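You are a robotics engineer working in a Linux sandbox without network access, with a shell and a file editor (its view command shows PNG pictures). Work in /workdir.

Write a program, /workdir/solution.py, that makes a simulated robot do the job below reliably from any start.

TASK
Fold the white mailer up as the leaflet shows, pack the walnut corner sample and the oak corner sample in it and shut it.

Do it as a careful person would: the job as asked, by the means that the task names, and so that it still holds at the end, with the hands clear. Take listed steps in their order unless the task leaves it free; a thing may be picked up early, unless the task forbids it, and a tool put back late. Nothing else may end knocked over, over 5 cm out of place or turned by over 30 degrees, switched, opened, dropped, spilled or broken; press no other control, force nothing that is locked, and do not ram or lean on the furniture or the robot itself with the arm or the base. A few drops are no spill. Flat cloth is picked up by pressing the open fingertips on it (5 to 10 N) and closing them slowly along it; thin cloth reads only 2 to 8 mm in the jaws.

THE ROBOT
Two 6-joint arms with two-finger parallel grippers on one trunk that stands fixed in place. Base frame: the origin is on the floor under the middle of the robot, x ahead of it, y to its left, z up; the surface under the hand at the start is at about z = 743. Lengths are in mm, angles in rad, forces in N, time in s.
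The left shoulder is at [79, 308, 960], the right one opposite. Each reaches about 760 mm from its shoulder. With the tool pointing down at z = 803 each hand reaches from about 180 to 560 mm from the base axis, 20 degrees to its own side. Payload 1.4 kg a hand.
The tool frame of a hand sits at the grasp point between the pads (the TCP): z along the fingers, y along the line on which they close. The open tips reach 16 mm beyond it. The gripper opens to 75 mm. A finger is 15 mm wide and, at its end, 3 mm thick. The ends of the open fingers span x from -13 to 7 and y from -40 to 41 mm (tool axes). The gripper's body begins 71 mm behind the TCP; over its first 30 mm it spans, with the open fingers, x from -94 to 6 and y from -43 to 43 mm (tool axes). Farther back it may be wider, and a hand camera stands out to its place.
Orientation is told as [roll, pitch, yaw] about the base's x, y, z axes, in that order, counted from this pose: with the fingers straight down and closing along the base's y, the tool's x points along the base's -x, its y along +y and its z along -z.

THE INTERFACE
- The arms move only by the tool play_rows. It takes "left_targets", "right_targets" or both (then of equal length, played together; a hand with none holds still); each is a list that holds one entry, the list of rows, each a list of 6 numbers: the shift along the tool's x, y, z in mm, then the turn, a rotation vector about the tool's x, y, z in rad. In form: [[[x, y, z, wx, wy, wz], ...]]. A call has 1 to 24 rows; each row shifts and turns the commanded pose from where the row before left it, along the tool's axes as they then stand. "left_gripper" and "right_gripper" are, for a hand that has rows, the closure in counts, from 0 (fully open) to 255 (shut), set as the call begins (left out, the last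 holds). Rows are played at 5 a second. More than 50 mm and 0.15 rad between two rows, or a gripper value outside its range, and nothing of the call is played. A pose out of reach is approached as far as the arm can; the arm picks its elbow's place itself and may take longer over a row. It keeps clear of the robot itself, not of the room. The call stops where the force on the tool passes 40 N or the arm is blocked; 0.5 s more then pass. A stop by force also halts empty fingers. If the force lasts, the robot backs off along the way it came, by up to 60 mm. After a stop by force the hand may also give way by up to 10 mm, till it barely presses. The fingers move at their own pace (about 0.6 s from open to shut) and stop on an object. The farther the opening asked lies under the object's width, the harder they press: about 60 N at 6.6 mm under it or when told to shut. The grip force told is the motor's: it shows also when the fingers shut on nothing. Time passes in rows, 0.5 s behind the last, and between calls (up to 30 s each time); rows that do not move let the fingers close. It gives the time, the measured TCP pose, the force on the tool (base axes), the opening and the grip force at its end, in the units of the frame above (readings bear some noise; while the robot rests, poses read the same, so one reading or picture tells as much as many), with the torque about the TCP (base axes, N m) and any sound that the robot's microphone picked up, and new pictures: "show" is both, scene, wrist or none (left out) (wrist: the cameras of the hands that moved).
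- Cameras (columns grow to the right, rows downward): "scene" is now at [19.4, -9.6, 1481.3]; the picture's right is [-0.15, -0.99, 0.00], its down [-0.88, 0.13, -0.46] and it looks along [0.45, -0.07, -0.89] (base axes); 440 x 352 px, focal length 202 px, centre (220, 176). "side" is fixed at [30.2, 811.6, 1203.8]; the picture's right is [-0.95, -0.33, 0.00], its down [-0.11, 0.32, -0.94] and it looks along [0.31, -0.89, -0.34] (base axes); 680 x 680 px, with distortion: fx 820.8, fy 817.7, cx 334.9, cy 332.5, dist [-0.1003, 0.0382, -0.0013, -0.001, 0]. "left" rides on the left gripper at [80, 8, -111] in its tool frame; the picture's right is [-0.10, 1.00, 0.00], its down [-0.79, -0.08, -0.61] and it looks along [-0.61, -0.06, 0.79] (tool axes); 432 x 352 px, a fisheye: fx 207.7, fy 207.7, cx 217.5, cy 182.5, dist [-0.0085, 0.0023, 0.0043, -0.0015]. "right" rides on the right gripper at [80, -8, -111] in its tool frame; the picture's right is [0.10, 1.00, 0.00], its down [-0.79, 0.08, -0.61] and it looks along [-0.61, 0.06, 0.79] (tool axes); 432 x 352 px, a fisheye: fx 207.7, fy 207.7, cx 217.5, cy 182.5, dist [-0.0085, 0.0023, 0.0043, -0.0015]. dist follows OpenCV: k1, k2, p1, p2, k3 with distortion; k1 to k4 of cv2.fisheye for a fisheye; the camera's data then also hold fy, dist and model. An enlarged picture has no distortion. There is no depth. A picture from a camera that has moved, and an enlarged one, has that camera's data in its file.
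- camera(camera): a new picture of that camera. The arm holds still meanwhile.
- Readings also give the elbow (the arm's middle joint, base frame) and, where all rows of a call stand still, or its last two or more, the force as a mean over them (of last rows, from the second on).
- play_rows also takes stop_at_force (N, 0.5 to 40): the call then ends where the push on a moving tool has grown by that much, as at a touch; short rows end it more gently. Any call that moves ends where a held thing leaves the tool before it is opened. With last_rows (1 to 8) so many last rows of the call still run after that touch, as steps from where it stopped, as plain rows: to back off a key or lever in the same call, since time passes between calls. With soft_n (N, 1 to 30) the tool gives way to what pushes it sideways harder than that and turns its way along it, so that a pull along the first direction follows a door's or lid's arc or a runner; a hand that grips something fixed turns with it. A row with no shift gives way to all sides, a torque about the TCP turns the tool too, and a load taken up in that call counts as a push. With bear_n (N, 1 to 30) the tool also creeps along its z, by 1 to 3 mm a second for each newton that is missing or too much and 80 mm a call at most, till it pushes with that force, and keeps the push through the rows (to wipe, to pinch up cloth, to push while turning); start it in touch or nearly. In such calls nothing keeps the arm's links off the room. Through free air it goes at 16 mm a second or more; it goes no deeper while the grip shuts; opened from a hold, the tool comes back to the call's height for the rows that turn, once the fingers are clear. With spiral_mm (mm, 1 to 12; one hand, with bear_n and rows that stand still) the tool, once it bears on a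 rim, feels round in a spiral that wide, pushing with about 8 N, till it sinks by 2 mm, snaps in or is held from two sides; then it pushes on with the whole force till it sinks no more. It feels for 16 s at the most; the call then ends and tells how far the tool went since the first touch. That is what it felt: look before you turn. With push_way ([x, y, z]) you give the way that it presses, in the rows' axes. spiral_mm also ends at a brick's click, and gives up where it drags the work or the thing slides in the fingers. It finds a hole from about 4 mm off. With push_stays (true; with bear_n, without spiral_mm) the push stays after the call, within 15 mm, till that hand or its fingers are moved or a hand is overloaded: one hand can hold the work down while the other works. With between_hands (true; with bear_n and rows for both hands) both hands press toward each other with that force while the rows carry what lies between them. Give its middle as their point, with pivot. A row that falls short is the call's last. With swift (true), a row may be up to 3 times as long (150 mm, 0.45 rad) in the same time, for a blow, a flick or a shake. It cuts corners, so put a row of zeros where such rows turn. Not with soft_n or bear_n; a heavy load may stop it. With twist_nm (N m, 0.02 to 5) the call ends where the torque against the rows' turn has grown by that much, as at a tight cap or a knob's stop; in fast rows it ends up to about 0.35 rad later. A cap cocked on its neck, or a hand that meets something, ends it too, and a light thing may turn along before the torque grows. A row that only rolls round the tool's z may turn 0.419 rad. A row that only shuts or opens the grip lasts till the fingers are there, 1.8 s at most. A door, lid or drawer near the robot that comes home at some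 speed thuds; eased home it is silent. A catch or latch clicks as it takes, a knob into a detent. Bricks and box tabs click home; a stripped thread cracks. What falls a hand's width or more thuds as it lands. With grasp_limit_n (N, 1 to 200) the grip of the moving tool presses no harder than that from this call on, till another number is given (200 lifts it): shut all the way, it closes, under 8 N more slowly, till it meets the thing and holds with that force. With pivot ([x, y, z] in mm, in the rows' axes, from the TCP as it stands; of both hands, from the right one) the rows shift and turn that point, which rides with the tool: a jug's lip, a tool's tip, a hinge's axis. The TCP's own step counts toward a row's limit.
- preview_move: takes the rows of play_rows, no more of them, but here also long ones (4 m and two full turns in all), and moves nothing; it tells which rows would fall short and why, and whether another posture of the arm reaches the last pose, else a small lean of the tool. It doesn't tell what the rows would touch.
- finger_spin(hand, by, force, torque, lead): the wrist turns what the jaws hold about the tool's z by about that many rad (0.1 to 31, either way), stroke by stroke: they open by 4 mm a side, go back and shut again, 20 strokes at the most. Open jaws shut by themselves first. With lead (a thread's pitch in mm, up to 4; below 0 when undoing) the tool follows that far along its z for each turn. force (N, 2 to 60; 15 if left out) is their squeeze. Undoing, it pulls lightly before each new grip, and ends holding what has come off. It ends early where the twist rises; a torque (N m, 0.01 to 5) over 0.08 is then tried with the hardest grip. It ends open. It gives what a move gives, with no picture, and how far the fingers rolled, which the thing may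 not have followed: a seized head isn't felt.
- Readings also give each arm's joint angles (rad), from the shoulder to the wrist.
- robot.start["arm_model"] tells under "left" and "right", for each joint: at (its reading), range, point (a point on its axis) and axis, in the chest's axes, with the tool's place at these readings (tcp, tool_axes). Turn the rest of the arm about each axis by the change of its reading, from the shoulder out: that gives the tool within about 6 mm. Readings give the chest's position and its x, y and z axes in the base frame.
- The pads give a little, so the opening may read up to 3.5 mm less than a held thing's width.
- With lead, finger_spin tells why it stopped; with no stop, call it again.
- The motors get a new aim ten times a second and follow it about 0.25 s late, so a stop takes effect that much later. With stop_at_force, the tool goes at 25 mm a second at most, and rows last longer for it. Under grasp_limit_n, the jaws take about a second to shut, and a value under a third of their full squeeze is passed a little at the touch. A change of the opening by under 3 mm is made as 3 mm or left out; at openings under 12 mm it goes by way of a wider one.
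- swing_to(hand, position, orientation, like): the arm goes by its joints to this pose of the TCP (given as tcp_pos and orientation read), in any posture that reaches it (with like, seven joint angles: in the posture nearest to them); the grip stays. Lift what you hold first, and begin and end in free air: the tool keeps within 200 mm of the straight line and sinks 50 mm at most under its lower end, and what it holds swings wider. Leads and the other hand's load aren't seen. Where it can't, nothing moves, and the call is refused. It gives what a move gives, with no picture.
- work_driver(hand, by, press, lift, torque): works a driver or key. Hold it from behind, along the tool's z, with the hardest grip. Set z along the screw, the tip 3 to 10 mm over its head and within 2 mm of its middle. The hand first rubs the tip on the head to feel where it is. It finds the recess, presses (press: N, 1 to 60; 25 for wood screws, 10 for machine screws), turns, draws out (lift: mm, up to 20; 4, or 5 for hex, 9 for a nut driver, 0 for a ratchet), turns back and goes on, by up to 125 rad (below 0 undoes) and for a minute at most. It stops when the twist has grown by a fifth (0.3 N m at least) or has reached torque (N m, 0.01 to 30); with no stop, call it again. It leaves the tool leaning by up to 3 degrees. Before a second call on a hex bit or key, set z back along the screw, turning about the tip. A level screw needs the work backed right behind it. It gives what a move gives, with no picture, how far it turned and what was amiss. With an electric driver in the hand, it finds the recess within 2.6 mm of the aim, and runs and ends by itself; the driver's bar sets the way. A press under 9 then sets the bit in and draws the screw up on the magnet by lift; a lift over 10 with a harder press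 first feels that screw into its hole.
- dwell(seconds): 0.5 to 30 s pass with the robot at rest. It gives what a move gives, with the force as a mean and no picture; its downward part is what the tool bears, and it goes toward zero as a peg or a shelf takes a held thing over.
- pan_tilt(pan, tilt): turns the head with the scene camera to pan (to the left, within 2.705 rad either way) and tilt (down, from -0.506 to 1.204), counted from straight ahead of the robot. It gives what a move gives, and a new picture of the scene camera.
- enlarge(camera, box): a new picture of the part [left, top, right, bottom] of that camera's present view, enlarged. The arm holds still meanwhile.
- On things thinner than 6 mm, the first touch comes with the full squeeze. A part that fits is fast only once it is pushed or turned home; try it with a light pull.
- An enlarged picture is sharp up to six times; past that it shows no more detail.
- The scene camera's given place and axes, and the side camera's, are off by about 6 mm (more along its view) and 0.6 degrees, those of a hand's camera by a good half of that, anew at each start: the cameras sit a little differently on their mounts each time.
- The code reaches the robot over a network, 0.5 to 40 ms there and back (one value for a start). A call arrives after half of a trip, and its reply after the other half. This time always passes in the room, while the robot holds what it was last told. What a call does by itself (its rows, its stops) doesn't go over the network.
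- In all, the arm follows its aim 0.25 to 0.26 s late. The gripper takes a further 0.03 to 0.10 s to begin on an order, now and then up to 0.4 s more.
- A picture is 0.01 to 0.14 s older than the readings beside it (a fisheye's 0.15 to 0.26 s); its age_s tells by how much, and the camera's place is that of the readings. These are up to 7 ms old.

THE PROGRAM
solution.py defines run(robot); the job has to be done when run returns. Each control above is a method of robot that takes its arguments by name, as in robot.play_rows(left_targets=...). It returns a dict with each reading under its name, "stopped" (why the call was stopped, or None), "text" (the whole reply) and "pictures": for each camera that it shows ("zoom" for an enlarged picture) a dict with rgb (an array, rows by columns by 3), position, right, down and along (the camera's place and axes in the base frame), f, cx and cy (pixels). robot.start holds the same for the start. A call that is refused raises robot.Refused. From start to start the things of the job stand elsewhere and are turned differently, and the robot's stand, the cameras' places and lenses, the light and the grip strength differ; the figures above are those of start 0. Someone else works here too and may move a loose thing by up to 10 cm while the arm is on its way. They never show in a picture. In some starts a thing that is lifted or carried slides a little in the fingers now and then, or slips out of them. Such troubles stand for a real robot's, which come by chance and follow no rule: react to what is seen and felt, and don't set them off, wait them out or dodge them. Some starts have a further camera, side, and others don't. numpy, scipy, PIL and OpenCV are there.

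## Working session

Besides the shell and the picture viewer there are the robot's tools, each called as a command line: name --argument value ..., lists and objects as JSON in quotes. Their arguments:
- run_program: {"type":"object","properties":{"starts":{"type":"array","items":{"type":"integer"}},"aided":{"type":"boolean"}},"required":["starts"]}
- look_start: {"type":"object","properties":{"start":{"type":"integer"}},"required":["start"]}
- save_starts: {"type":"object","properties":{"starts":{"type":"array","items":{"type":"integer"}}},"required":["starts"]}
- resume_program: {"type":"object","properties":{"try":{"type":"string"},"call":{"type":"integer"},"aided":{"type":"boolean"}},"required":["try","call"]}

Start 0 reads:
time: 0.0
left_tcp_pos: [291.1, 413.7, 960.5]
left_orientation: [0.009, 0.022, 0.01]
left_force: [0.0, 0.9, 0.1]
left_torque: [0.0, 0.0, 0.0]
left_opening: 75.0
left_grasp_force: 0.1
left_joint angles: [-0.386, 0.117, 0.0, 1.782, 1.26, 1.587, -0.375]
left_elbow: [107.2, 319.0, 1221.9]
right_tcp_pos: [336.5, -204.0, 960.8]
right_orientation: [0.01, 0.005, 0.005]
right_force: [-0.8, -0.3, -1.1]
right_torque: [0.02, 0.0, 0.0]
right_opening: 75.0
right_grasp_force: 0.1
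right_joint angles: [0.286, 0.243, 0.0, 1.628, 1.272, 1.559, 0.281]
right_elbow: [140.0, -276.2, 1215.9]
chest position: [0.0, 0.0, 960.0]
chest axes: [[1.0, -0.0005, 0.0], [0.0005, 1.0, 0.0], [0.0, 0.0, 1.0]]
head pan, tilt: [-0.147, 1.094]
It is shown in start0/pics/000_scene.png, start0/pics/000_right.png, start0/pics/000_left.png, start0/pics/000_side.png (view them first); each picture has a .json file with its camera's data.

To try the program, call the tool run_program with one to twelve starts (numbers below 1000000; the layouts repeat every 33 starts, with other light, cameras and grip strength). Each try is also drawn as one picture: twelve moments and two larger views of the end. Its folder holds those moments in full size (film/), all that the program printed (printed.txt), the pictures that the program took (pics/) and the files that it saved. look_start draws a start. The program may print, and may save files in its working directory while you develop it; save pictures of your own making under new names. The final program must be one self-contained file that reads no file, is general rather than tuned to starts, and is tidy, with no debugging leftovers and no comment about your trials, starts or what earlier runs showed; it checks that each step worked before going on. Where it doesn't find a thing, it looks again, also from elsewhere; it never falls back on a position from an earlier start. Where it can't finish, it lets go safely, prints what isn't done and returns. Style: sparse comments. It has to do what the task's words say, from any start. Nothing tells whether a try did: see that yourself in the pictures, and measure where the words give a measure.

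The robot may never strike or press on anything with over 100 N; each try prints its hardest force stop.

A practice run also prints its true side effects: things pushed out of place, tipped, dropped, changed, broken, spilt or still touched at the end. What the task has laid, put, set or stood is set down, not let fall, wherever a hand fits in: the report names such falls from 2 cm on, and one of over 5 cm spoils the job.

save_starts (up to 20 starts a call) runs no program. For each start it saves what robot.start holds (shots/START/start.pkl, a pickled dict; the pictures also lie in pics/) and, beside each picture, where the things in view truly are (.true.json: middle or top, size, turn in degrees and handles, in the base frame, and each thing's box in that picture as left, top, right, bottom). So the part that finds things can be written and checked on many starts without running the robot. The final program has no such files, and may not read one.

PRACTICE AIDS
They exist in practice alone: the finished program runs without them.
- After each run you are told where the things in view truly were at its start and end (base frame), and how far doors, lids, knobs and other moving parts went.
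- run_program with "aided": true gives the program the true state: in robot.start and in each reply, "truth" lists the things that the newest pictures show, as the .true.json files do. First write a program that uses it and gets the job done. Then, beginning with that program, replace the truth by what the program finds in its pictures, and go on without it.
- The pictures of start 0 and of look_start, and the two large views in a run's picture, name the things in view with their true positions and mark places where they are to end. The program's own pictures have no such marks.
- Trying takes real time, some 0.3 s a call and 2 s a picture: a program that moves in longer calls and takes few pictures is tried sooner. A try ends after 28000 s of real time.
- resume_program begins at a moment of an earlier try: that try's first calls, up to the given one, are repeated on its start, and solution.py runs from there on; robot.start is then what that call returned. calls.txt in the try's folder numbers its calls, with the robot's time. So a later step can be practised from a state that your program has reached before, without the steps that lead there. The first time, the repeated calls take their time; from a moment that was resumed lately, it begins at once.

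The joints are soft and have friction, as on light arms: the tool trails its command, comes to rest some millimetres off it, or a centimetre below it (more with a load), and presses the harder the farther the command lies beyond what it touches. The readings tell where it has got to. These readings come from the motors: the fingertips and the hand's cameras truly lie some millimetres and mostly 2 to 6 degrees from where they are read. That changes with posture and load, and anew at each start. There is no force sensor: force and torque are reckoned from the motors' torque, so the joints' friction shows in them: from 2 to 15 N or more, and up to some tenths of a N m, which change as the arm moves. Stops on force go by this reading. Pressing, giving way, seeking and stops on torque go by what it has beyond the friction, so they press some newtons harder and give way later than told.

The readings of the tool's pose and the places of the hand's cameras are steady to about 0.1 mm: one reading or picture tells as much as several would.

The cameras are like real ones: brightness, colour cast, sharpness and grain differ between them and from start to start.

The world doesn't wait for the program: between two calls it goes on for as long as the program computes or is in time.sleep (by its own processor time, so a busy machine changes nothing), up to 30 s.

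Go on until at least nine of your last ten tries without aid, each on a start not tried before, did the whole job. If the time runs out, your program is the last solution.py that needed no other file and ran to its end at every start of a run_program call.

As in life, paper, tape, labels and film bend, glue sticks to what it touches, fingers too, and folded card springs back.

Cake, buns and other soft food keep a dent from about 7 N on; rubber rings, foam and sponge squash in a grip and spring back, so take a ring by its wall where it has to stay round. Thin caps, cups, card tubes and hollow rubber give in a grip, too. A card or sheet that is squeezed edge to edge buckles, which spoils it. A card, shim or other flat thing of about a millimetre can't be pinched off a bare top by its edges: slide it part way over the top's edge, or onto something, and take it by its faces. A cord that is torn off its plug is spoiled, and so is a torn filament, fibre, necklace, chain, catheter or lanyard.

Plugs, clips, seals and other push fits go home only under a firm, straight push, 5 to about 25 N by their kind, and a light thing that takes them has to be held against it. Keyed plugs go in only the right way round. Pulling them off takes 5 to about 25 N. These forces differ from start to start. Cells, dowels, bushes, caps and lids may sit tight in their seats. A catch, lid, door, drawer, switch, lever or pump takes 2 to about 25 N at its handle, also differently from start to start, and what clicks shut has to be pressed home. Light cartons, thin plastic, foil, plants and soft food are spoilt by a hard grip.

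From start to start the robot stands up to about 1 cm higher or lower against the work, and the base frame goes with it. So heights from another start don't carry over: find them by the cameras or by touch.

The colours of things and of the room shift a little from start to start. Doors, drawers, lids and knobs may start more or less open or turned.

```bash
cd /workdir; ls -laR . | head -50; cat start0/pics/*.json; nproc; free -g; python3 -V
```

```text
.:
total 16
drwxr-xr-x  4 agent agent 4096 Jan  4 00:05 .
drwxr-xr-x 22 root  root  4096 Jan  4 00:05 ..
drwxr-xr-x  2 agent agent 4096 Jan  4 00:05 pics
drwxr-xr-x  3 agent agent 4096 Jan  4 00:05 start0

./pics:
total 8
drwxr-xr-x 2 agent agent 4096 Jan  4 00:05 .
drwxr-xr-x 4 agent agent 4096 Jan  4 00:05 ..

./start0:
total 12
drwxr-xr-x 3 agent agent 4096 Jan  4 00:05 .
drwxr-xr-x 4 agent agent 4096 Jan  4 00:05 ..
drwxr-xr-x 2 agent agent 4096 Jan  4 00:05 pics

./start0/pics:
total 1252
drwxr-xr-x 2 agent agent   4096 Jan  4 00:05 .
drwxr-xr-x 3 agent agent   4096 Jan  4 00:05 ..
-rw-r--r-- 1 agent agent    273 Jan  1  1970 000_left.json
-rw-r--r-- 1 agent agent 230196 Jan  1  1970 000_left.png
-rw-r--r-- 1 agent agent    273 Jan  1  1970 000_right.json
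-rw-r--r-- 1 agent agent 204437 Jan  1  1970 000_right.png
-rw-r--r-- 1 agent agent    193 Jan  1  1970 000_scene.json
-rw-r--r-- 1 agent agent 226157 Jan  1  1970 000_scene.png
-rw-r--r-- 1 agent agent    275 Jan  1  1970 000_side.json
-rw-r--r-- 1 agent agent 587386 Jan  1  1970 000_side.png
{"position": [212.9, 419.8, 1073.1], "right": [0.0876, 0.9962, 0.0047], "down": [0.8022, -0.0734, 0.5925], "along": [0.5906, -0.0482, -0.8056], "f": 207.7, "cx": 217.5, "cy": 182.5, "fy": 207.7, "dist": [-0.0085, 0.0023, 0.0043, -0.0015], "model": "fisheye", "age_s": 0.19}{"position": [257.3, -213.7, 1072.0], "right": [-0.1019, 0.9948, 0.0103], "down": [0.7904, 0.0746, 0.6079], "along": [0.604, 0.0701, -0.7939], "f": 207.7, "cx": 217.5, "cy": 182.5, "fy": 207.7, "dist": [-0.0085, 0.0023, 0.0043, -0.0015], "model": "fisheye", "age_s": 0.182}{"position": [19.4, -9.6, 1481.3], "right": [-0.1461, -0.9893, 0.0], "down": [-0.8795, 0.1299, -0.4579], "along": [0.453, -0.0669, -0.889], "f": 202.4, "cx": 220.0, "cy": 176.0, "age_s": 0.028}{"position": [30.2, 811.6, 1203.8], "right": [-0.9453, -0.3263, 0.0], "down": [-0.1108, 0.3209, -0.9406], "along": [0.3069, -0.8891, -0.3395], "f": 820.8, "cx": 334.9, "cy": 332.5, "fy": 817.7, "dist": [-0.1003, 0.0382, -0.0013, -0.001, 0], "model": "radial", "age_s": 0.033}2
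               total        used        free      shared  buff/cache   available
Mem:               3           0           3           0           0           3
Swap:              0           0           0
Python 3.13.15
```

View /workdir/start0/pics/000_scene.png

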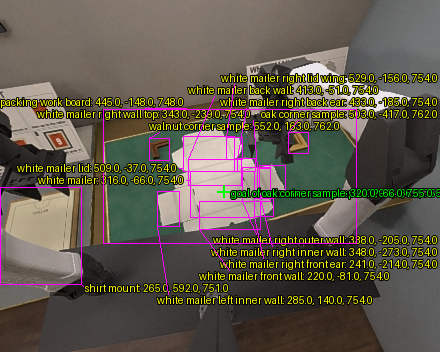

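View /workdir/start0/pics/000_side.png

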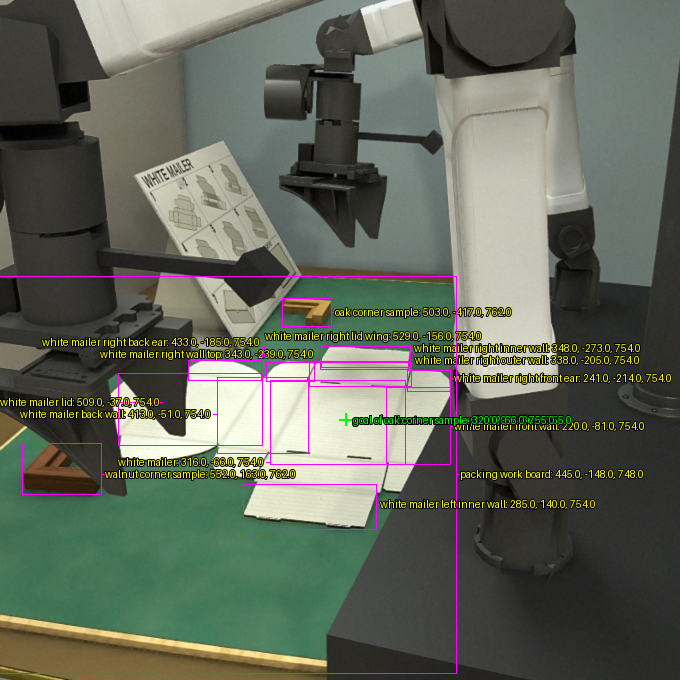

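View /workdir/start0/pics/000_left.png

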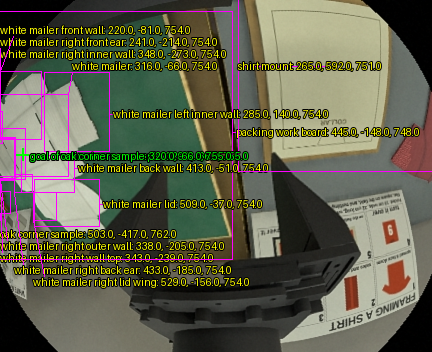

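View /workdir/start0/pics/000_right.png

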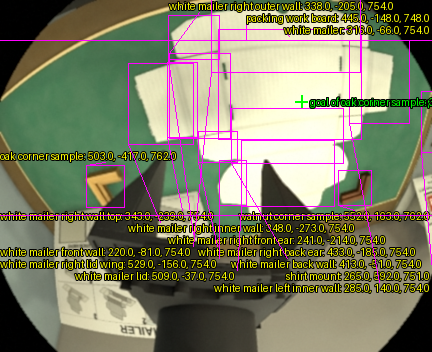

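save_starts --starts '[0,1,2,3,4,5,6,7,8,9,10,11,12,13,14,15,16,17,18,19]'

```text
shots/0: start.pkl, pics/000_scene.true.json, pics/000_right.true.json, pics/000_left.true.json, pics/000_side.true.json
shots/1: start.pkl, pics/000_scene.true.json, pics/000_right.true.json, pics/000_left.true.json, pics/000_side.true.json
shots/2: start.pkl, pics/000_scene.true.json, pics/000_right.true.json, pics/000_left.true.json, pics/000_side.true.json
shots/3: start.pkl, pics/000_scene.true.json, pics/000_right.true.json, pics/000_left.true.json, pics/000_side.true.json
shots/4: start.pkl, pics/000_scene.true.json, pics/000_right.true.json, pics/000_left.true.json, pics/000_side.true.json
shots/5: start.pkl, pics/000_scene.true.json, pics/000_right.true.json, pics/000_left.true.json, pics/000_side.true.json
shots/6: start.pkl, pics/000_scene.true.json, pics/000_right.true.json, pics/000_left.true.json, pics/000_side.true.json
shots/7: start.pkl, pics/000_scene.true.json, pics/000_right.true.json, pics/000_left.true.json, pics/000_side.true.json
shots/8: start.pkl, pics/000_scene.true.json, pics/000_right.true.json, pics/000_left.true.json, pics/000_side.true.json
shots/9: start.pkl, pics/000_scene.true.json, pics/000_right.true.json, pics/000_left.true.json, pics/000_side.true.json
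shots/10: start.pkl, pics/000_scene.true.json, pics/000_right.true.json, pics/000_left.true.json, pics/000_side.true.json
shots/11: start.pkl, pics/000_scene.true.json, pics/000_right.true.json, pics/000_left.true.json, pics/000_side.true.json
shots/12: start.pkl, pics/000_scene.true.json, pics/000_right.true.json, pics/000_left.true.json, pics/000_side.true.json
shots/13: start.pkl, pics/000_scene.true.json, pics/000_right.true.json, pics/000_left.true.json, pics/000_side.true.json
shots/14: start.pkl, pics/000_scene.true.json, pics/000_right.true.json, pics/000_left.true.json, pics/000_side.true.json
shots/15: start.pkl, pics/000_scene.true.json, pics/000_right.true.json, pics/000_left.true.json, pics/000_side.true.json
shots/16: start.pkl, pics/000_scene.true.json, pics/000_right.true.json, pics/000_left.true.json, pics/000_side.true.json
shots/17: start.pkl, pics/000_scene.true.json, pics/000_right.true.json, pics/000_left.true.json, pics/000_side.true.json
shots/18: start.pkl, pics/000_scene.true.json, pics/000_right.true.json, pics/000_left.true.json, pics/000_side.true.json
shots/19: start.pkl, pics/000_scene.true.json, pics/000_right.true.json, pics/000_left.true.json, pics/000_side.true.json
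```

```bash
cd /workdir; ls shots shots/0 shots/0/pics; cat shots/0/pics/*scene.true.json; pip list 2>/dev/null
```

```text
shots:
0
1
10
11
12
13
14
15
16
17
18
19
2
3
4
5
6
7
8
9

shots/0:
pics
start.pkl

shots/0/pics:
000_left.json
000_left.png
000_left.true.json
000_right.json
000_right.png
000_right.true.json
000_scene.json
000_scene.png
000_scene.true.json
000_side.json
000_side.png
000_side.true.json
{"time_s": 0.0, "things": [{"name": "white mailer", "centre": [316.0, -66.0, 754.0], "size": [216.0, 133.0, 3.0], "yaw": -81.0, "tilt": 0, "foot_top_z": [752.0, 755.0], "box": [190, 171, 254, 217]}, {"name": "walnut corner sample", "centre": [552.0, 163.0, 762.0], "size": [80.0, 80.0, 20.0], "yaw": -167.0, "tilt": 0, "foot_top_z": [752.0, 772.0], "box": [149, 138, 169, 160]}, {"name": "white mailer inside", "top": [320.0, -66.0, 755.0], "size": [172.0, 106.0], "yaw": -81.0}, {"name": "oak corner sample", "centre": [503.0, -417.0, 762.0], "size": [80.0, 80.0, 20.0], "yaw": 8.0, "tilt": 0, "foot_top_z": [752.0, 772.0], "box": [288, 132, 308, 153]}, {"name": "white mailer right outer wall", "centre": [338.0, -205.0, 754.0], "moves": "turns", "axis": [-0.99, -0.15, 0.0], "pivot": [333.0, -173.0, 754.0], "now": 0.0, "shut_open": [90.0, 0.0], "box": [242, 167, 270, 201]}, {"name": "white mailer right wall top", "centre": [343.0, -239.0, 754.0], "moves": "turns", "axis": [-0.99, -0.15, 0.0], "pivot": [343.0, -236.0, 754.0], "now": -0.0, "shut_open": [90.0, 0.0], "box": [257, 168, 270, 196]}, {"name": "white mailer right inner wall", "centre": [348.0, -273.0, 754.0], "handles": [[352.0, -296.0, 754.0]], "moves": "turns", "axis": [-0.99, -0.15, 0.0], "pivot": [344.0, -242.0, 754.0], "now": -0.0, "shut_open": [90.0, 0.0], "box": [259, 165, 285, 195]}, {"name": "white mailer right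 front ear", "centre": [241.0, -214.0, 754.0], "handles": [[249.0, -238.0, 754.0]], "moves": "turns", "axis": [-0.99, -0.15, 0.0], "pivot": [235.0, -185.0, 754.0], "now": -0.0, "shut_open": [90.0, 0.0], "box": [254, 198, 273, 216]}, {"name": "white mailer right back ear", "centre": [433.0, -185.0, 754.0], "handles": [[432.0, -210.0, 754.0]], "moves": "turns", "axis": [-0.99, -0.15, 0.0], "pivot": [430.0, -155.0, 754.0], "now": 0.0, "shut_open": [90.0, 0.0], "box": [237, 158, 255, 171]}, {"name": "packing work board", "centre": [445.0, -148.0, 748.0], "size": [1060.0, 540.0, 9.0], "yaw": -81.0, "tilt": 0, "foot_top_z": [743.0, 752.0], "box": [103, 109, 356, 243]}, {"name": "white mailer front wall", "centre": [220.0, -81.0, 754.0], "moves": "turns", "axis": [-0.15, 0.99, 0.0], "pivot": [251.0, -76.0, 754.0], "now": 0.0, "shut_open": [90.0, 0.0], "box": [199, 201, 260, 229]}, {"name": "white mailer back wall", "centre": [413.0, -51.0, 754.0], "moves": "turns", "axis": [0.15, -0.99, 0.0], "pivot": [382.0, -56.0, 754.0], "now": 0.0, "shut_open": [90.0, 0.0], "box": [188, 159, 241, 185]}, {"name": "shirt mount", "centre": [265.0, 592.0, 751.0], "size": [252.0, 292.0, 16.0], "yaw": -84.0, "tilt": 0, "foot_top_z": [743.0, 759.0], "box": [0, 187, 81, 284]}, {"name": "white mailer right lid wing", "centre": [529.0, -156.0, 754.0], "handles": [[546.0, -176.0, 754.0]], "moves": "turns", "axis": [-0.99, -0.15, 0.0], "pivot": [522.0, -133.0, 754.0], "now": 0.0, "shut_open": [90.0, 0.0], "box": [226, 137, 242, 159]}, {"name": "white mailer lid", "centre": [509.0, -37.0, 754.0], "moves": "turns", "axis": [0.15, -0.99, 0.0], "pivot": [444.0, -47.0, 754.0], "now": -0.0, "shut_open": [90.0, 0.0], "box": [183, 136, 234, 171]}, {"name": "white mailer left inner wall", "centre": [285.0, 140.0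, 754.0], "handles": [[281.0, 163.0, 754.0]], "moves": "turns", "axis": [0.99, 0.15, 0.0], "pivot": [289.0, 110.0, 754.0], "now": -0.0, "shut_open": [90.0, 0.0], "box": [157, 191, 179, 226]}]}
```

```bash
cd /workdir; cat > t0.py <<'E'
import pickle, json, numpy as np
s=pickle.load(open('shots/0/start.pkl','rb'))
for k,v in s.items():
    if k=='pictures': print(k,{c:list(p.keys()) for c,p in v.items()})
    else: print(k,':',v)
for i in range(20):
    th={}
    for c in ['scene','right','left','side']:
        for t in json.load(open(f'shots/{i}/pics/000_{c}.true.json'))['things']: th[t['name']]=t
    s=pickle.load(open(f'shots/{i}/start.pkl','rb'))
    print(i, s['left_tcp_pos'], s['right_tcp_pos'], list(s['pictures']))
    for n,t in th.items():
        if 'moves' not in t: print('    ',n,t.get('centre',t.get('top')),t['size'],t['yaw'])
E
python3 t0.py
```

```text
stopped : None
text : time: 0.0
left_tcp_pos: [291.1, 413.7, 960.5]
left_orientation: [0.009, 0.022, 0.01]
left_force: [0.0, 0.9, 0.1]
left_torque: [0.0, 0.0, 0.0]
left_opening: 75.0
left_grasp_force: 0.1
left_joint angles: [-0.386, 0.117, 0.0, 1.782, 1.26, 1.587, -0.375]
left_elbow: [107.2, 319.0, 1221.9]
right_tcp_pos: [336.5, -204.0, 960.8]
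right_orientation: [0.01, 0.005, 0.005]
right_force: [-0.8, -0.3, -1.1]
right_torque: [0.02, 0.0, 0.0]
right_opening: 75.0
right_grasp_force: 0.1
right_joint angles: [0.286, 0.243, 0.0, 1.628, 1.272, 1.559, 0.281]
right_elbow: [140.0, -276.2, 1215.9]
chest position: [0.0, 0.0, 960.0]
chest axes: [[1.0, -0.0005, 0.0], [0.0005, 1.0, 0.0], [0.0, 0.0, 1.0]]
head pan, tilt: [-0.147, 1.094]
time : 0.0
left_tcp_pos : [291.1, 413.7, 960.5]
left_orientation : [0.009, 0.022, 0.01]
left_force : [0.0, 0.9, 0.1]
left_torque : [0.0, 0.0, 0.0]
left_opening : 75.0
left_grasp_force : 0.1
left_joint angles : [-0.386, 0.117, 0.0, 1.782, 1.26, 1.587, -0.375]
left_elbow : [107.2, 319.0, 1221.9]
right_tcp_pos : [336.5, -204.0, 960.8]
right_orientation : [0.01, 0.005, 0.005]
right_force : [-0.8, -0.3, -1.1]
right_torque : [0.02, 0.0, 0.0]
right_opening : 75.0
right_grasp_force : 0.1
right_joint angles : [0.286, 0.243, 0.0, 1.628, 1.272, 1.559, 0.281]
right_elbow : [140.0, -276.2, 1215.9]
chest position : [0.0, 0.0, 960.0]
chest axes : [[1.0, -0.0005, 0.0], [0.0005, 1.0, 0.0], [0.0, 0.0, 1.0]]
head pan, tilt : [-0.147, 1.094]
pictures {'scene': ['position', 'right', 'down', 'along', 'f', 'cx', 'cy', 'age_s', 'rgb'], 'right': ['position', 'right', 'down', 'along', 'f', 'cx', 'cy', 'fy', 'dist', 'model', 'age_s', 'rgb'], 'left': ['position', 'right', 'down', 'along', 'f', 'cx', 'cy', 'fy', 'dist', 'model', 'age_s', 'rgb'], 'side': ['position', 'right', 'down', 'along', 'f', 'cx', 'cy', 'fy', 'dist', 'model', 'age_s', 'rgb']}
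arm_model : {'left': {'at': [-0.38589, 0.11694, 0.0, 1.78268, 1.25978, 1.58668, -0.37507], 'range': [[-2.58309, 3.01942], [-1.53589, 2.05949], [0.0, 0.0], [0.03491, 3.05433], [-1.53589, 1.53589], [0.03491, 3.10669], [-2.05949, 2.05949]], 'point': [[60.0, 300.0, -40.9], [78.5, 307.5, 0.0], [78.5, 307.5, 0.0], [107.1, 319.1, 262.2], [339.9, 413.7, 239.9], [375.2, 428.1, 165.2], [337.8, 413.5, 130.6]], 'axis': [[0.0, 0.0, -1.0], [-0.3764, 0.9265, 0.0], [0.0, 0.0, 0.0], [-0.3764, 0.9265, 0.0], [-0.3764, 0.9265, 0.0], [0.9263, 0.3763, -0.0178], [0.0225, -0.0081, 0.9997]], 'slides': [False, False, False, False, False, False, False], 'tcp': [290.9, 414.1, 0.6], 'tool_axes': [[-0.9997, -0.0108, 0.0224], [-0.0106, 0.9999, 0.0083], [-0.0225, 0.0081, -0.9997]]}, 'right': {'at': [0.28641, 0.2426, 0.0, 1.62874, 1.27182, 1.55928, 0.28082], 'range': [[-2.58309, 3.01942], [-1.53589, 2.05949], [0.0, 0.0], [0.03491, 3.05433], [-1.53589, 1.53589], [0.03491, 3.10669], [-2.05949, 2.05949]], 'point': [[60.0, -300.0, -40.9], [79.2, -294.3, 0.0], [79.2, -294.3, 0.0], [140.0, -276.4, 256.3], [381.5, -205.3, 241.0], [419.3, -194.2, 167.0], [381.3, -204.9, 131.7]], 'axis': [[0.0, 0.0, 1.0], [-0.2826, 0.9592, 0.0], [0.0, 0.0, 0.0], [-0.2826, 0.9592, 0.0], [-0.2826, 0.9592, 0.0], [-0.9592, -0.2826, 0.0016], [-0.0048, 0.0106, -0.9999]], 'slides': [False, False, False, False, False, False, False], 'tcp': [336.6, -203.8, 0.9], 'tool_axes': [[-1.0, -0.0056, 0.0048], [-0.0056, 0.9999, 0.0106], [-0.0048, 0.0106, -0.9999]]}}
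0 [291.1, 413.7, 960.5] [336.5, -204.0, 960.8] ['scene', 'right', 'left', 'side']
     white mailer [316.0, -66.0, 754.0] [216.0, 133.0, 3.0] -81.0
     walnut corner sample [552.0, 163.0, 762.0] [80.0, 80.0, 20.0] -167.0
     white mailer inside [320.0, -66.0, 755.0] [172.0, 106.0] -81.0
     oak corner sample [503.0, -417.0, 762.0] [80.0, 80.0, 20.0] 8.0
     packing work board [445.0, -148.0, 748.0] [1060.0, 540.0, 9.0] -81.0
     shirt mount [265.0, 592.0, 751.0] [252.0, 292.0, 16.0] -84.0
1 [217.0, 503.2, 966.6] [290.5, -412.4, 993.4] ['scene', 'right', 'left', 'side']
     white mailer [389.0, 83.0, 760.0] [216.0, 133.0, 3.0] -73.0
     walnut corner sample [482.0, 456.0, 768.0] [80.0, 80.0, 20.0] 146.0
     white mailer inside [393.0, 84.0, 761.0] [172.0, 106.0] -73.0
     oak corner sample [506.0, -196.0, 768.0] [80.0, 80.0, 20.0] 76.0
     shirt mount [212.0, 703.0, 757.0] [252.0, 292.0, 16.0] -76.0
2 [298.6, 399.5, 951.3] [312.8, -244.7, 988.6] ['scene', 'right', 'left', 'side']
     white mailer [434.0, -111.0, 746.0] [216.0, 133.0, 3.0] -101.0
     walnut corner sample [643.0, 77.0, 755.0] [80.0, 80.0, 20.0] 129.0
     white mailer inside [438.0, -112.0, 748.0] [172.0, 106.0] -101.0
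     oak corner sample [422.0, -443.0, 755.0] [80.0, 80.0, 20.0] -79.0
     shirt mount [490.0, 530.0, 744.0] [252.0, 292.0, 16.0] -98.0
     packing work board [527.0, -232.0, 740.0] [1060.0, 540.0, 9.0] -101.0
3 [294.5, 406.1, 951.7] [327.0, -220.1, 999.8] ['scene', 'right', 'left', 'side']
     white mailer [444.0, -123.0, 746.0] [216.0, 133.0, 3.0] -95.0
     walnut corner sample [709.0, 222.0, 754.0] [80.0, 80.0, 20.0] -22.0
     white mailer inside [448.0, -124.0, 747.0] [172.0, 106.0] -95.0
     oak corner sample [451.0, -505.0, 754.0] [80.0, 80.0, 20.0] -139.0
     packing work board [550.0, -233.0, 740.0] [1060.0, 540.0, 9.0] -95.0
     shirt mount [562.0, 532.0, 743.0] [252.0, 292.0, 16.0] -101.0
4 [295.3, 408.5, 1002.5] [295.5, -261.1, 1005.2] ['scene', 'right', 'left', 'side']
     white mailer [352.0, -75.0, 760.0] [216.0, 133.0, 3.0] -107.0
     walnut corner sample [695.0, 169.0, 768.0] [80.0, 80.0, 20.0] -17.0
     white mailer inside [356.0, -76.0, 761.0] [172.0, 106.0] -107.0
     oak corner sample [309.0, -437.0, 768.0] [80.0, 80.0, 20.0] 110.0
     packing work board [432.0, -205.0, 754.0] [1060.0, 540.0, 9.0] -107.0
     shirt mount [521.0, 585.0, 757.0] [252.0, 292.0, 16.0] -104.0
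     mailer leaflet [503.0, -546.0, 891.0] [420.0, 193.0, 265.0] -107.0
5 [303.2, 135.5, 956.9] [319.1, -527.5, 957.0] ['scene', 'right', 'left', 'side']
     white mailer [391.0, 1.0, 749.0] [216.0, 133.0, 3.0] -77.0
     walnut corner sample [500.0, 333.0, 757.0] [80.0, 80.0, 20.0] 121.0
     white mailer inside [395.0, 2.0, 750.0] [172.0, 106.0] -77.0
     oak corner sample [569.0, -392.0, 757.0] [80.0, 80.0, 20.0] -119.0
     packing work board [526.0, -71.0, 743.0] [1060.0, 540.0, 9.0] -77.0
6 [239.2, 492.4, 964.4] [282.0, -433.5, 963.8] ['scene', 'right', 'left', 'side']
     white mailer [435.0, 68.0, 758.0] [216.0, 133.0, 3.0] -78.0
     walnut corner sample [651.0, 472.0, 767.0] [80.0, 80.0, 20.0] -16.0
     white mailer inside [439.0, 69.0, 760.0] [172.0, 106.0] -78.0
     oak corner sample [603.0, -327.0, 767.0] [80.0, 80.0, 20.0] -133.0
     shirt mount [301.0, 739.0, 756.0] [252.0, 292.0, 16.0] -78.0
7 [306.7, 378.7, 955.8] [323.9, -364.1, 955.7] ['scene', 'right', 'left', 'side']
     white mailer [386.0, -154.0, 747.0] [216.0, 133.0, 3.0] -78.0
     walnut corner sample [641.0, 115.0, 756.0] [80.0, 80.0, 20.0] 86.0
     white mailer inside [390.0, -153.0, 749.0] [172.0, 106.0] -78.0
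     oak corner sample [400.0, -482.0, 756.0] [80.0, 80.0, 20.0] 31.0
     packing work board [462.0, -270.0, 741.0] [1060.0, 540.0, 9.0] -95.0
     shirt mount [457.0, 517.0, 745.0] [252.0, 292.0, 16.0] -98.0
     mailer leaflet [605.0, -588.0, 878.0] [420.0, 193.0, 265.0] -95.0
8 [308.1, 374.6, 975.8] [289.1, -268.1, 1022.4] ['scene', 'right', 'left', 'side']
     white mailer [394.0, -156.0, 742.0] [216.0, 133.0, 3.0] -101.0
     walnut corner sample [677.0, 39.0, 750.0] [80.0, 80.0, 20.0] 31.0
     white mailer inside [397.0, -157.0, 743.0] [172.0, 106.0] -101.0
     oak corner sample [368.0, -464.0, 750.0] [80.0, 80.0, 20.0] 120.0
     shirt mount [520.0, 488.0, 739.0] [252.0, 292.0, 16.0] -99.0
     packing work board [487.0, -276.0, 736.0] [1060.0, 540.0, 9.0] -101.0
9 [312.4, 361.1, 950.4] [332.5, -305.7, 950.8] ['scene', 'right', 'left', 'side']
     white mailer [387.0, -180.0, 744.0] [216.0, 133.0, 3.0] -107.0
     walnut corner sample [680.0, -23.0, 753.0] [80.0, 80.0, 20.0] -30.0
     white mailer inside [391.0, -181.0, 746.0] [172.0, 106.0] -107.0
     oak corner sample [428.0, -482.0, 753.0] [80.0, 80.0, 20.0] 68.0
     packing work board [468.0, -309.0, 738.0] [1060.0, 540.0, 9.0] -107.0
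     shirt mount [557.0, 440.0, 742.0] [252.0, 292.0, 16.0] -104.0
10 [357.0, 164.6, 948.5] [310.8, -116.5, 993.1] ['scene', 'right', 'left', 'side']
     white mailer [348.0, -16.0, 741.0] [216.0, 133.0, 3.0] -84.0
     walnut corner sample [459.0, 368.0, 749.0] [80.0, 80.0, 20.0] 32.0
     white mailer inside [352.0, -16.0, 742.0] [172.0, 106.0] -84.0
     oak corner sample [498.0, -380.0, 749.0] [80.0, 80.0, 20.0] -148.0
11 [283.1, 429.3, 957.2] [288.3, -167.0, 1024.1] ['scene', 'right', 'left', 'side']
     white mailer [345.0, -38.0, 751.0] [216.0, 133.0, 3.0] -95.0
     walnut corner sample [519.0, 238.0, 759.0] [80.0, 80.0, 20.0] -71.0
     white mailer inside [349.0, -38.0, 752.0] [172.0, 106.0] -95.0
     oak corner sample [381.0, -440.0, 759.0] [80.0, 80.0, 20.0] -103.0
     shirt mount [443.0, 605.0, 748.0] [252.0, 292.0, 16.0] -98.0
     packing work board [451.0, -148.0, 745.0] [1060.0, 540.0, 9.0] -95.0
12 [280.7, 436.8, 962.5] [298.4, -144.5, 1019.1] ['scene', 'right', 'left', 'side']
     white mailer [361.0, -44.0, 757.0] [216.0, 133.0, 3.0] -99.0
     walnut corner sample [703.0, 227.0, 765.0] [80.0, 80.0, 20.0] 133.0
     white mailer inside [365.0, -45.0, 758.0] [172.0, 106.0] -99.0
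     oak corner sample [362.0, -364.0, 765.0] [80.0, 80.0, 20.0] -70.0
     packing work board [459.0, -162.0, 751.0] [1060.0, 540.0, 9.0] -99.0
13 [286.6, 429.4, 966.7] [235.2, -497.8, 967.0] ['scene', 'right', 'left', 'side']
     white mailer [356.0, -58.0, 760.0] [216.0, 133.0, 3.0] -87.0
     walnut corner sample [615.0, 225.0, 769.0] [80.0, 80.0, 20.0] 23.0
     white mailer inside [360.0, -58.0, 762.0] [172.0, 106.0] -87.0
     oak corner sample [417.0, -401.0, 769.0] [80.0, 80.0, 20.0] -123.0
     shirt mount [350.0, 597.0, 758.0] [252.0, 292.0, 16.0] -87.0
     mailer leaflet [664.0, -445.0, 891.0] [420.0, 193.0, 265.0] -87.0
14 [293.8, 407.8, 956.2] [284.5, -174.5, 997.4] ['scene', 'right', 'left', 'side']
     white mailer [509.0, -100.0, 749.0] [216.0, 133.0, 3.0] 137.0
     walnut corner sample [743.0, 106.0, 757.0] [80.0, 80.0, 20.0] -171.0
     white mailer inside [507.0, -103.0, 750.0] [172.0, 106.0] 137.0
     oak corner sample [358.0, -462.0, 757.0] [80.0, 80.0, 20.0] 102.0
     packing work board [481.0, -242.0, 743.0] [1060.0, 540.0, 9.0] -101.0
     shirt mount [561.0, 552.0, 746.0] [252.0, 292.0, 16.0] -103.0
15 [310.9, 144.8, 1019.7] [268.6, -451.7, 993.3] ['scene', 'right', 'left', 'side']
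     white mailer [369.0, 23.0, 748.0] [216.0, 133.0, 3.0] -88.0
     walnut corner sample [553.0, 374.0, 757.0] [80.0, 80.0, 20.0] -133.0
     white mailer inside [373.0, 23.0, 750.0] [172.0, 106.0] -88.0
     oak corner sample [460.0, -357.0, 757.0] [80.0, 80.0, 20.0] 8.0
16 [255.6, 472.4, 1022.7] [315.7, -98.9, 958.9] ['scene', 'right', 'left', 'side']
     white mailer [332.0, 10.0, 750.0] [216.0, 133.0, 3.0] -74.0
     walnut corner sample [512.0, 373.0, 759.0] [80.0, 80.0, 20.0] 2.0
     white mailer inside [336.0, 11.0, 752.0] [172.0, 106.0] -74.0
     oak corner sample [510.0, -295.0, 759.0] [80.0, 80.0, 20.0] 146.0
     packing work board [470.0, -55.0, 744.0] [1060.0, 540.0, 9.0] -74.0
17 [272.7, 0.6, 961.3] [298.3, -255.8, 957.1] ['scene', 'right', 'left', 'side']
     white mailer [315.0, -117.0, 750.0] [216.0, 133.0, 3.0] -98.0
     walnut corner sample [472.0, 144.0, 759.0] [80.0, 80.0, 20.0] 0.0
     white mailer inside [319.0, -118.0, 752.0] [172.0, 106.0] -98.0
     oak corner sample [357.0, -484.0, 759.0] [80.0, 80.0, 20.0] -166.0
     packing work board [415.0, -232.0, 744.0] [1060.0, 540.0, 9.0] -98.0
18 [258.7, 85.2, 998.7] [332.9, -208.7, 948.4] ['scene', 'right', 'left', 'side']
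     white mailer [309.0, -37.0, 741.0] [216.0, 133.0, 3.0] -85.0
     walnut corner sample [477.0, 228.0, 749.0] [80.0, 80.0, 20.0] -160.0
     white mailer inside [313.0, -37.0, 742.0] [172.0, 106.0] -85.0
     oak corner sample [371.0, -387.0, 749.0] [80.0, 80.0, 20.0] -81.0
     packing work board [432.0, -127.0, 735.0] [1060.0, 540.0, 9.0] -85.0
19 [359.3, 308.4, 954.0] [265.3, -76.6, 1011.7] ['scene', 'right', 'left', 'side']
     white mailer [346.0, 83.0, 746.0] [216.0, 133.0, 3.0] -81.0
     walnut corner sample [447.0, 436.0, 754.0] [80.0, 80.0, 20.0] 119.0
     white mailer inside [350.0, 84.0, 747.0] [172.0, 106.0] -81.0
     oak corner sample [484.0, -266.0, 754.0] [80.0, 80.0, 20.0] -152.0
```

```bash
cd /workdir; cat > mont.py <<'E'
import sys
from PIL import Image, ImageDraw
def mont(files,out,cols=4,scale=1,labels=None):
    ims=[Image.open(f).convert('RGB') if isinstance(f,str) else Image.fromarray(f) for f in files]
    w=int(max(i.width for i in ims)*scale);h=int(max(i.height for i in ims)*scale)
    rows=(len(ims)+cols-1)//cols
    M=Image.new('RGB',(w*cols,h*rows))
    for k,i in enumerate(ims):
        s=min(w/i.width,h/i.height)
        i=i.resize((int(i.width*s),int(i.height*s)),Image.LANCZOS)
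        ImageDraw.Draw(i).text((2,2),labels[k] if labels else (files[k][-30:] if isinstance(files[k],str) else str(k)),fill=(255,255,0))
        M.paste(i,((k%cols)*w,(k//cols)*h))
    M.save(out)
if __name__=='__main__':
    mont(sys.argv[4:],sys.argv[1],int(sys.argv[2]),float(sys.argv[3]))
E
python3 mont.py m.png 4 1 shots/{0,1,2,3,4,5,6,7,8,9,10,11}/pics/000_scene.png
```

```text
(no output)
```

View /workdir/m.png

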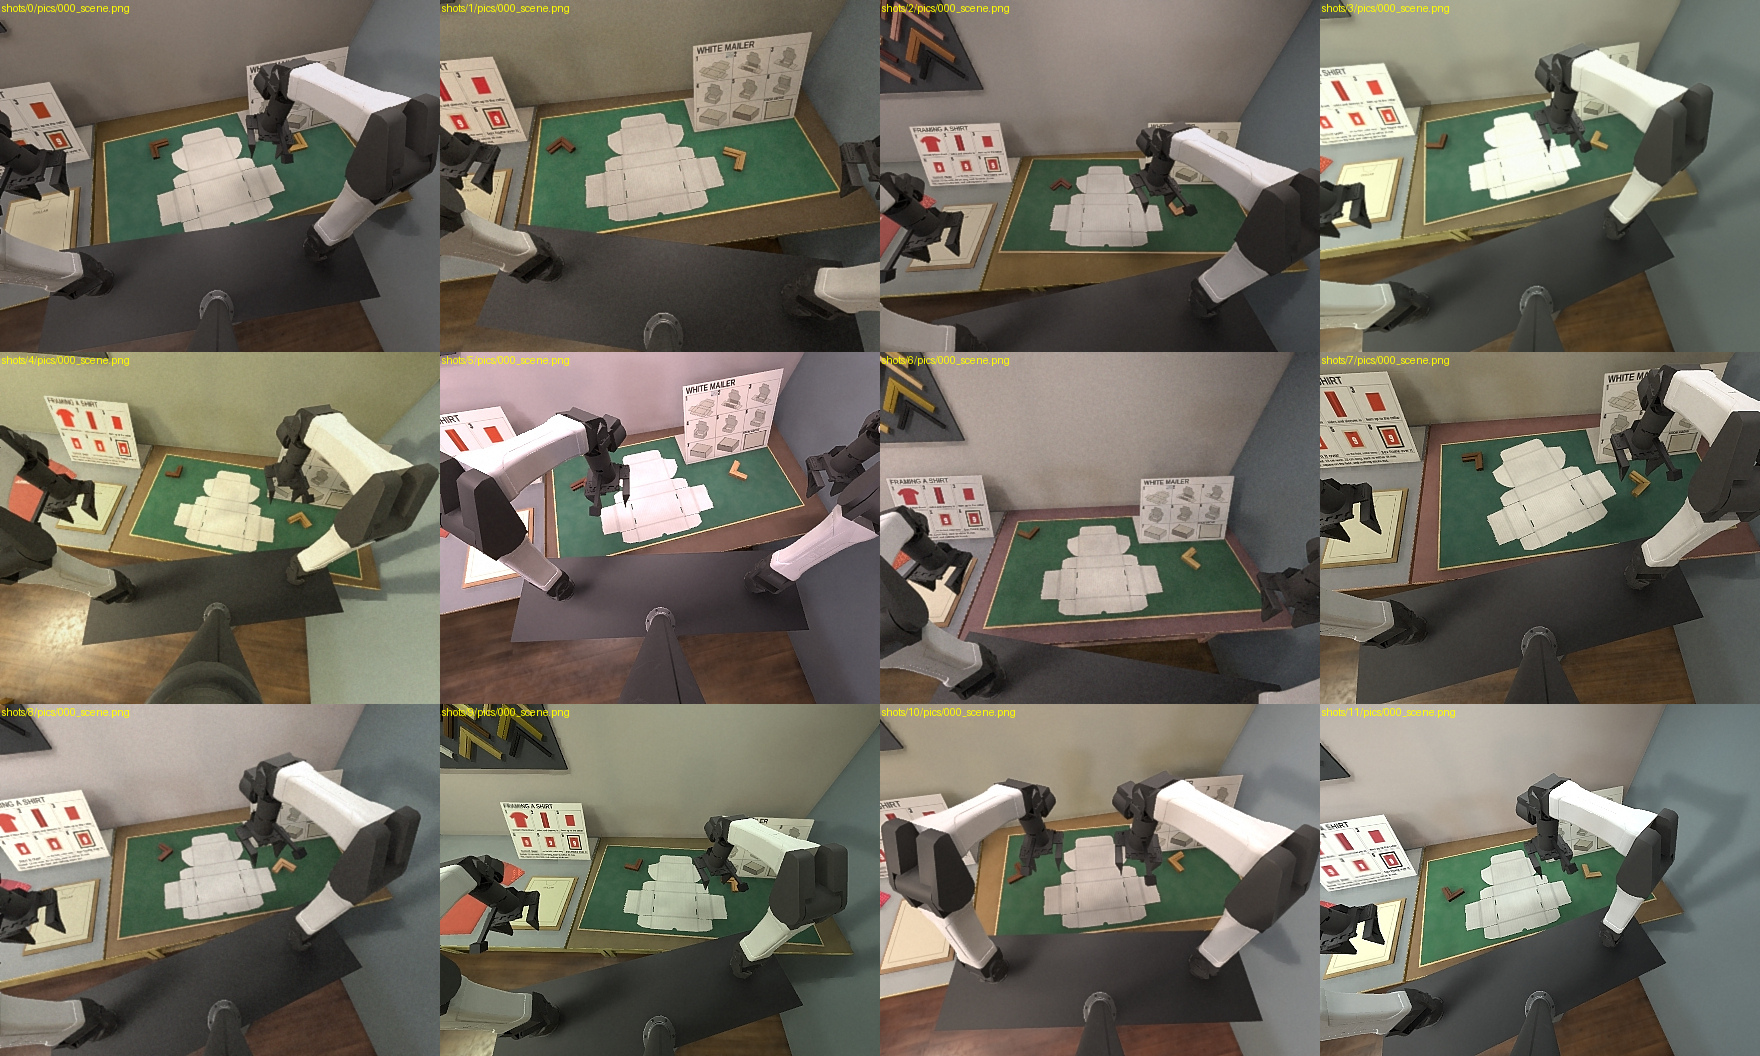

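save_starts --starts '[20,21,22,23,24,25,26,27,28,29,30,31,32,33,34,47]'

```text
shots/20: start.pkl, pics/000_scene.true.json, pics/000_right.true.json, pics/000_left.true.json, pics/000_side.true.json
shots/21: start.pkl, pics/000_scene.true.json, pics/000_right.true.json, pics/000_left.true.json, pics/000_side.true.json
shots/22: start.pkl, pics/000_scene.true.json, pics/000_right.true.json, pics/000_left.true.json, pics/000_side.true.json
shots/23: start.pkl, pics/000_scene.true.json, pics/000_right.true.json, pics/000_left.true.json, pics/000_side.true.json
shots/24: start.pkl, pics/000_scene.true.json, pics/000_right.true.json, pics/000_left.true.json, pics/000_side.true.json
shots/25: start.pkl, pics/000_scene.true.json, pics/000_right.true.json, pics/000_left.true.json, pics/000_side.true.json
shots/26: start.pkl, pics/000_scene.true.json, pics/000_right.true.json, pics/000_left.true.json, pics/000_side.true.json
shots/27: start.pkl, pics/000_scene.true.json, pics/000_right.true.json, pics/000_left.true.json, pics/000_side.true.json
shots/28: start.pkl, pics/000_scene.true.json, pics/000_right.true.json, pics/000_left.true.json, pics/000_side.true.json
shots/29: start.pkl, pics/000_scene.true.json, pics/000_right.true.json, pics/000_left.true.json, pics/000_side.true.json
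shots/30: start.pkl, pics/000_scene.true.json, pics/000_right.true.json, pics/000_left.true.json, pics/000_side.true.json
shots/31: start.pkl, pics/000_scene.true.json, pics/000_right.true.json, pics/000_left.true.json, pics/000_side.true.json
shots/32: start.pkl, pics/000_scene.true.json, pics/000_right.true.json, pics/000_left.true.json, pics/000_side.true.json
shots/33: start.pkl, pics/000_scene.true.json, pics/000_right.true.json, pics/000_left.true.json, pics/000_side.true.json
shots/34: start.pkl, pics/000_scene.true.json, pics/000_right.true.json, pics/000_left.true.json, pics/000_side.true.json
shots/47: start.pkl, pics/000_scene.true.json, pics/000_right.true.json, pics/000_left.true.json, pics/000_side.true.json
```

```bash
cd /workdir; cat > solution.py <<'E'
import numpy as np
def run(robot):
    print(robot.start.get('truth'))
    robot.enlarge(camera='scene', box=[245,25,380,135])
    robot.enlarge(camera='scene', box=[250,35,320,91])
    robot.enlarge(camera='scene', box=[305,30,375,86])
    robot.enlarge(camera='scene', box=[250,78,320,134])
    robot.enlarge(camera='scene', box=[300,72,370,128])
    robot.enlarge(camera='scene', box=[135,105,295,233])
    robot.enlarge(camera='scene', box=[140,165,220,229])
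    robot.enlarge(camera='scene', box=[210,150,290,214])
    r=robot.enlarge(camera='scene', box=[170,108,250,172])
    print(r)
E
```

```text
(no output)
```

run_program --starts '[1]' --aided true

```text
start 1: the program ran to its end; ended at 0 s after 9 calls; force stops 0; side effects: none; picture: runs/003_start1/film.png
truly, at the start (base frame, mm): white mailer middle [389.0, 83.0, 760.0], turned -73.0 degrees; walnut corner sample middle [482.0, 456.0, 768.0], turned 146.0 degrees; white mailer inside top [393.0, 84.0, 761.0], turned -73.0 degrees; oak corner sample middle [506.0, -196.0, 768.0], turned 76.0 degrees; shirt mount middle [212.0, 703.0, 757.0], turned -76.0 degrees; white mailer left inner wall middle [329.0, 283.0, 760.0], turned to -0.0 degrees (shut 90.0, open 0.0); white mailer left wall top middle [339.0, 250.0, 760.0], turned to -0.0 degrees (shut 90.0, open 0.0); white mailer left outer wall middle [349.0, 217.0, 760.0], turned to 0.0 degrees (shut 90.0, open 0.0); white mailer left front ear middle [258.0, 184.0, 760.0], turned to -0.0 degrees (shut 90.0, open 0.0); white mailer left back ear middle [443.0, 239.0, 760.0], turned to 0.0 degrees (shut 90.0, open 0.0); white mailer right inner wall middle [449.0, -118.0, 760.0], turned to -0.0 degrees (shut 90.0, open 0.0); white mailer right front ear middle [335.0, -74.0, 760.0], turned to -0.0 degrees (shut 90.0, open 0.0); white mailer right wall top middle [439.0, -85.0, 760.0], turned to -0.0 degrees (shut 90.0, open 0.0)
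truly, at the end (base frame, mm): white mailer middle [389.0, 83.0, 760.0], turned -73.0 degrees; walnut corner sample middle [482.0, 456.0, 768.0], turned 146.0 degrees; white mailer inside top [393.0, 84.0, 761.0], turned -73.0 degrees; oak corner sample middle [506.0, -196.0, 768.0], turned 76.0 degrees; shirt mount middle [212.0, 703.0, 757.0], turned -76.0 degrees; white mailer left inner wall middle [329.0, 283.0, 760.0], turned to -0.0 degrees (shut 90.0, open 0.0); white mailer left wall top middle [339.0, 250.0, 760.0], turned to -0.0 degrees (shut 90.0, open 0.0); white mailer left outer wall middle [349.0, 217.0, 760.0], turned to 0.0 degrees (shut 90.0, open 0.0); white mailer left front ear middle [258.0, 184.0, 760.0], turned to -0.0 degrees (shut 90.0, open 0.0); white mailer left back ear middle [443.0, 239.0, 760.0], turned to 0.0 degrees (shut 90.0, open 0.0); white mailer right inner wall middle [449.0, -118.0, 760.0], turned to -0.0 degrees (shut 90.0, open 0.0); white mailer right front ear middle [335.0, -74.0, 760.0], turned to -0.0 degrees (shut 90.0, open 0.0); white mailer right wall top middle [439.0, -85.0, 760.0], turned to -0.0 degrees (shut 90.0, open 0.0)
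truly, parts that move: white mailer left inner wall turns from 90 (shut) to 0 (open) degrees: -0 at the start, -0 to -0 on the way, -0 at the end; white mailer left wall top turns from 90 (shut) to 0 (open) degrees: -0 at the start, -0 to -0 on the way, -0 at the end; white mailer left outer wall turns from 90 (shut) to 0 (open) degrees: 0 at the start, 0 to 0 on the way, 0 at the end; white mailer left front ear turns from 90 (shut) to 0 (open) degrees: -0 at the start, -0 to -0 on the way, -0 at the end; white mailer left back ear turns from 90 (shut) to 0 (open) degrees: 0 at the start, 0 to 0 on the way, 0 at the end; white mailer right inner wall turns from 90 (shut) to 0 (open) degrees: -0 at the start, -0 to -0 on the way, -0 at the end; white mailer right front ear turns from 90 (shut) to 0 (open) degrees: -0 at the start, -0 to -0 on the way, -0 at the end; white mailer right wall top turns from 90 (shut) to 0 (open) degrees: -0 at the start, -0 to -0 on the way, -0 at the end
': [0.96, 0.29, 0.0], 'pivot': [358.0, 186.0, 760.0], 'now': 0.0, 'shut_open': [90.0, 0.0]}, {'name': 'white mailer left front ear', 'centre': [258.0, 184.0, 760.0], 'handles': [[255.0, 209.0, 760.0]], 'moves': 'turns', 'axis': [0.96, 0.29, 0.0], 'pivot': [264.0, 155.0, 760.0], 'now': -0.0, 'shut_open': [90.0, 0.0]}, {'name': 'white mailer left back ear', 'centre': [443.0, 239.0, 760.0], 'handles': [[432.0, 262.0, 760.0]], 'moves': 'turns', 'axis': [0.96, 0.29, 0.0], 'pivot': [454.0, 211.0, 760.0], 'now': 0.0, 'shut_open': [90.0, 0.0]}, {'name': 'white mailer right inner wall', 'centre': [449.0, -118.0, 760.0], 'handles': [[455.0, -140.0, 760.0]], 'moves': 'turns', 'axis': [-0.96, -0.29, 0.0], 'pivot': [440.0, -88.0, 760.0], 'now': -0.0, 'shut_open': [90.0, 0.0]}, {'name': 'white mailer right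 front ear', 'centre': [335.0, -74.0, 760.0], 'handles': [[346.0, -97.0, 760.0]], 'moves': 'turns', 'axis': [-0.96, -0.29, 0.0], 'pivot': [324.0, -46.0, 760.0], 'now': -0.0, 'shut_open': [90.0, 0.0]}, {'name': 'white mailer right wall top', 'centre': [439.0, -85.0, 760.0], 'moves': 'turns', 'axis': [-0.96, -0.29, 0.0], 'pivot': [438.0, -82.0, 760.0], 'now': -0.0, 'shut_open': [90.0, 0.0]}], 'pictures': {'zoom': {'position': array([  21.3,    7.2, 1482.6]), 'right': array([ 0.1066, -0.9943,  0.    ]), 'down': array([-0.8742, -0.0937, -0.4764]), 'along': array([ 0.4737,  0.0508, -0.8792]), 'f': 1232.5, 'cx': 275.0, 'cy': 374.0, 'age_s': 0.032, 'rgb': array([[[ 90,  71,  50],
        [ 85,  67,  49],
        [ 81,  65,  46],
        ...,
        [144, 125, 110],
        [145, 128, 108],
        [148, 134, 112]],

       [[ 86,  71,  48],
        [ 82,  66,  47],
        [ 81,  67,  48],
        ...,
        [142, 126, 109],
        [142, 127, 108],
        [143, 130, 108]],

       [[ 87,  71,  48],
        [ 82,  67,  48],
        [ 83,  67,  48],
        ...,
        [138, 126, 107],
        [139, 125, 108],
        [146, 131, 111]],

       ...,

       [[180, 164, 149],
        [176, 161, 143],
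        [175, 160, 143],
        ...,
        [189, 174, 159],
        [182, 170, 154],
        [182, 170, 154]],

       [[178, 161, 147],
        [173, 158, 142],
        [178, 160, 146],
        ...,
        [192, 176, 162],
        [185, 172, 157],
        [189, 176, 161]],

       [[175, 158, 146],
        [173, 158, 143],
        [178, 160, 147],
        ...,
        [192, 177, 160],
        [189, 174, 159],
        [191, 178, 164]]], shape=(352, 440, 3), dtype=uint8)}}}
```

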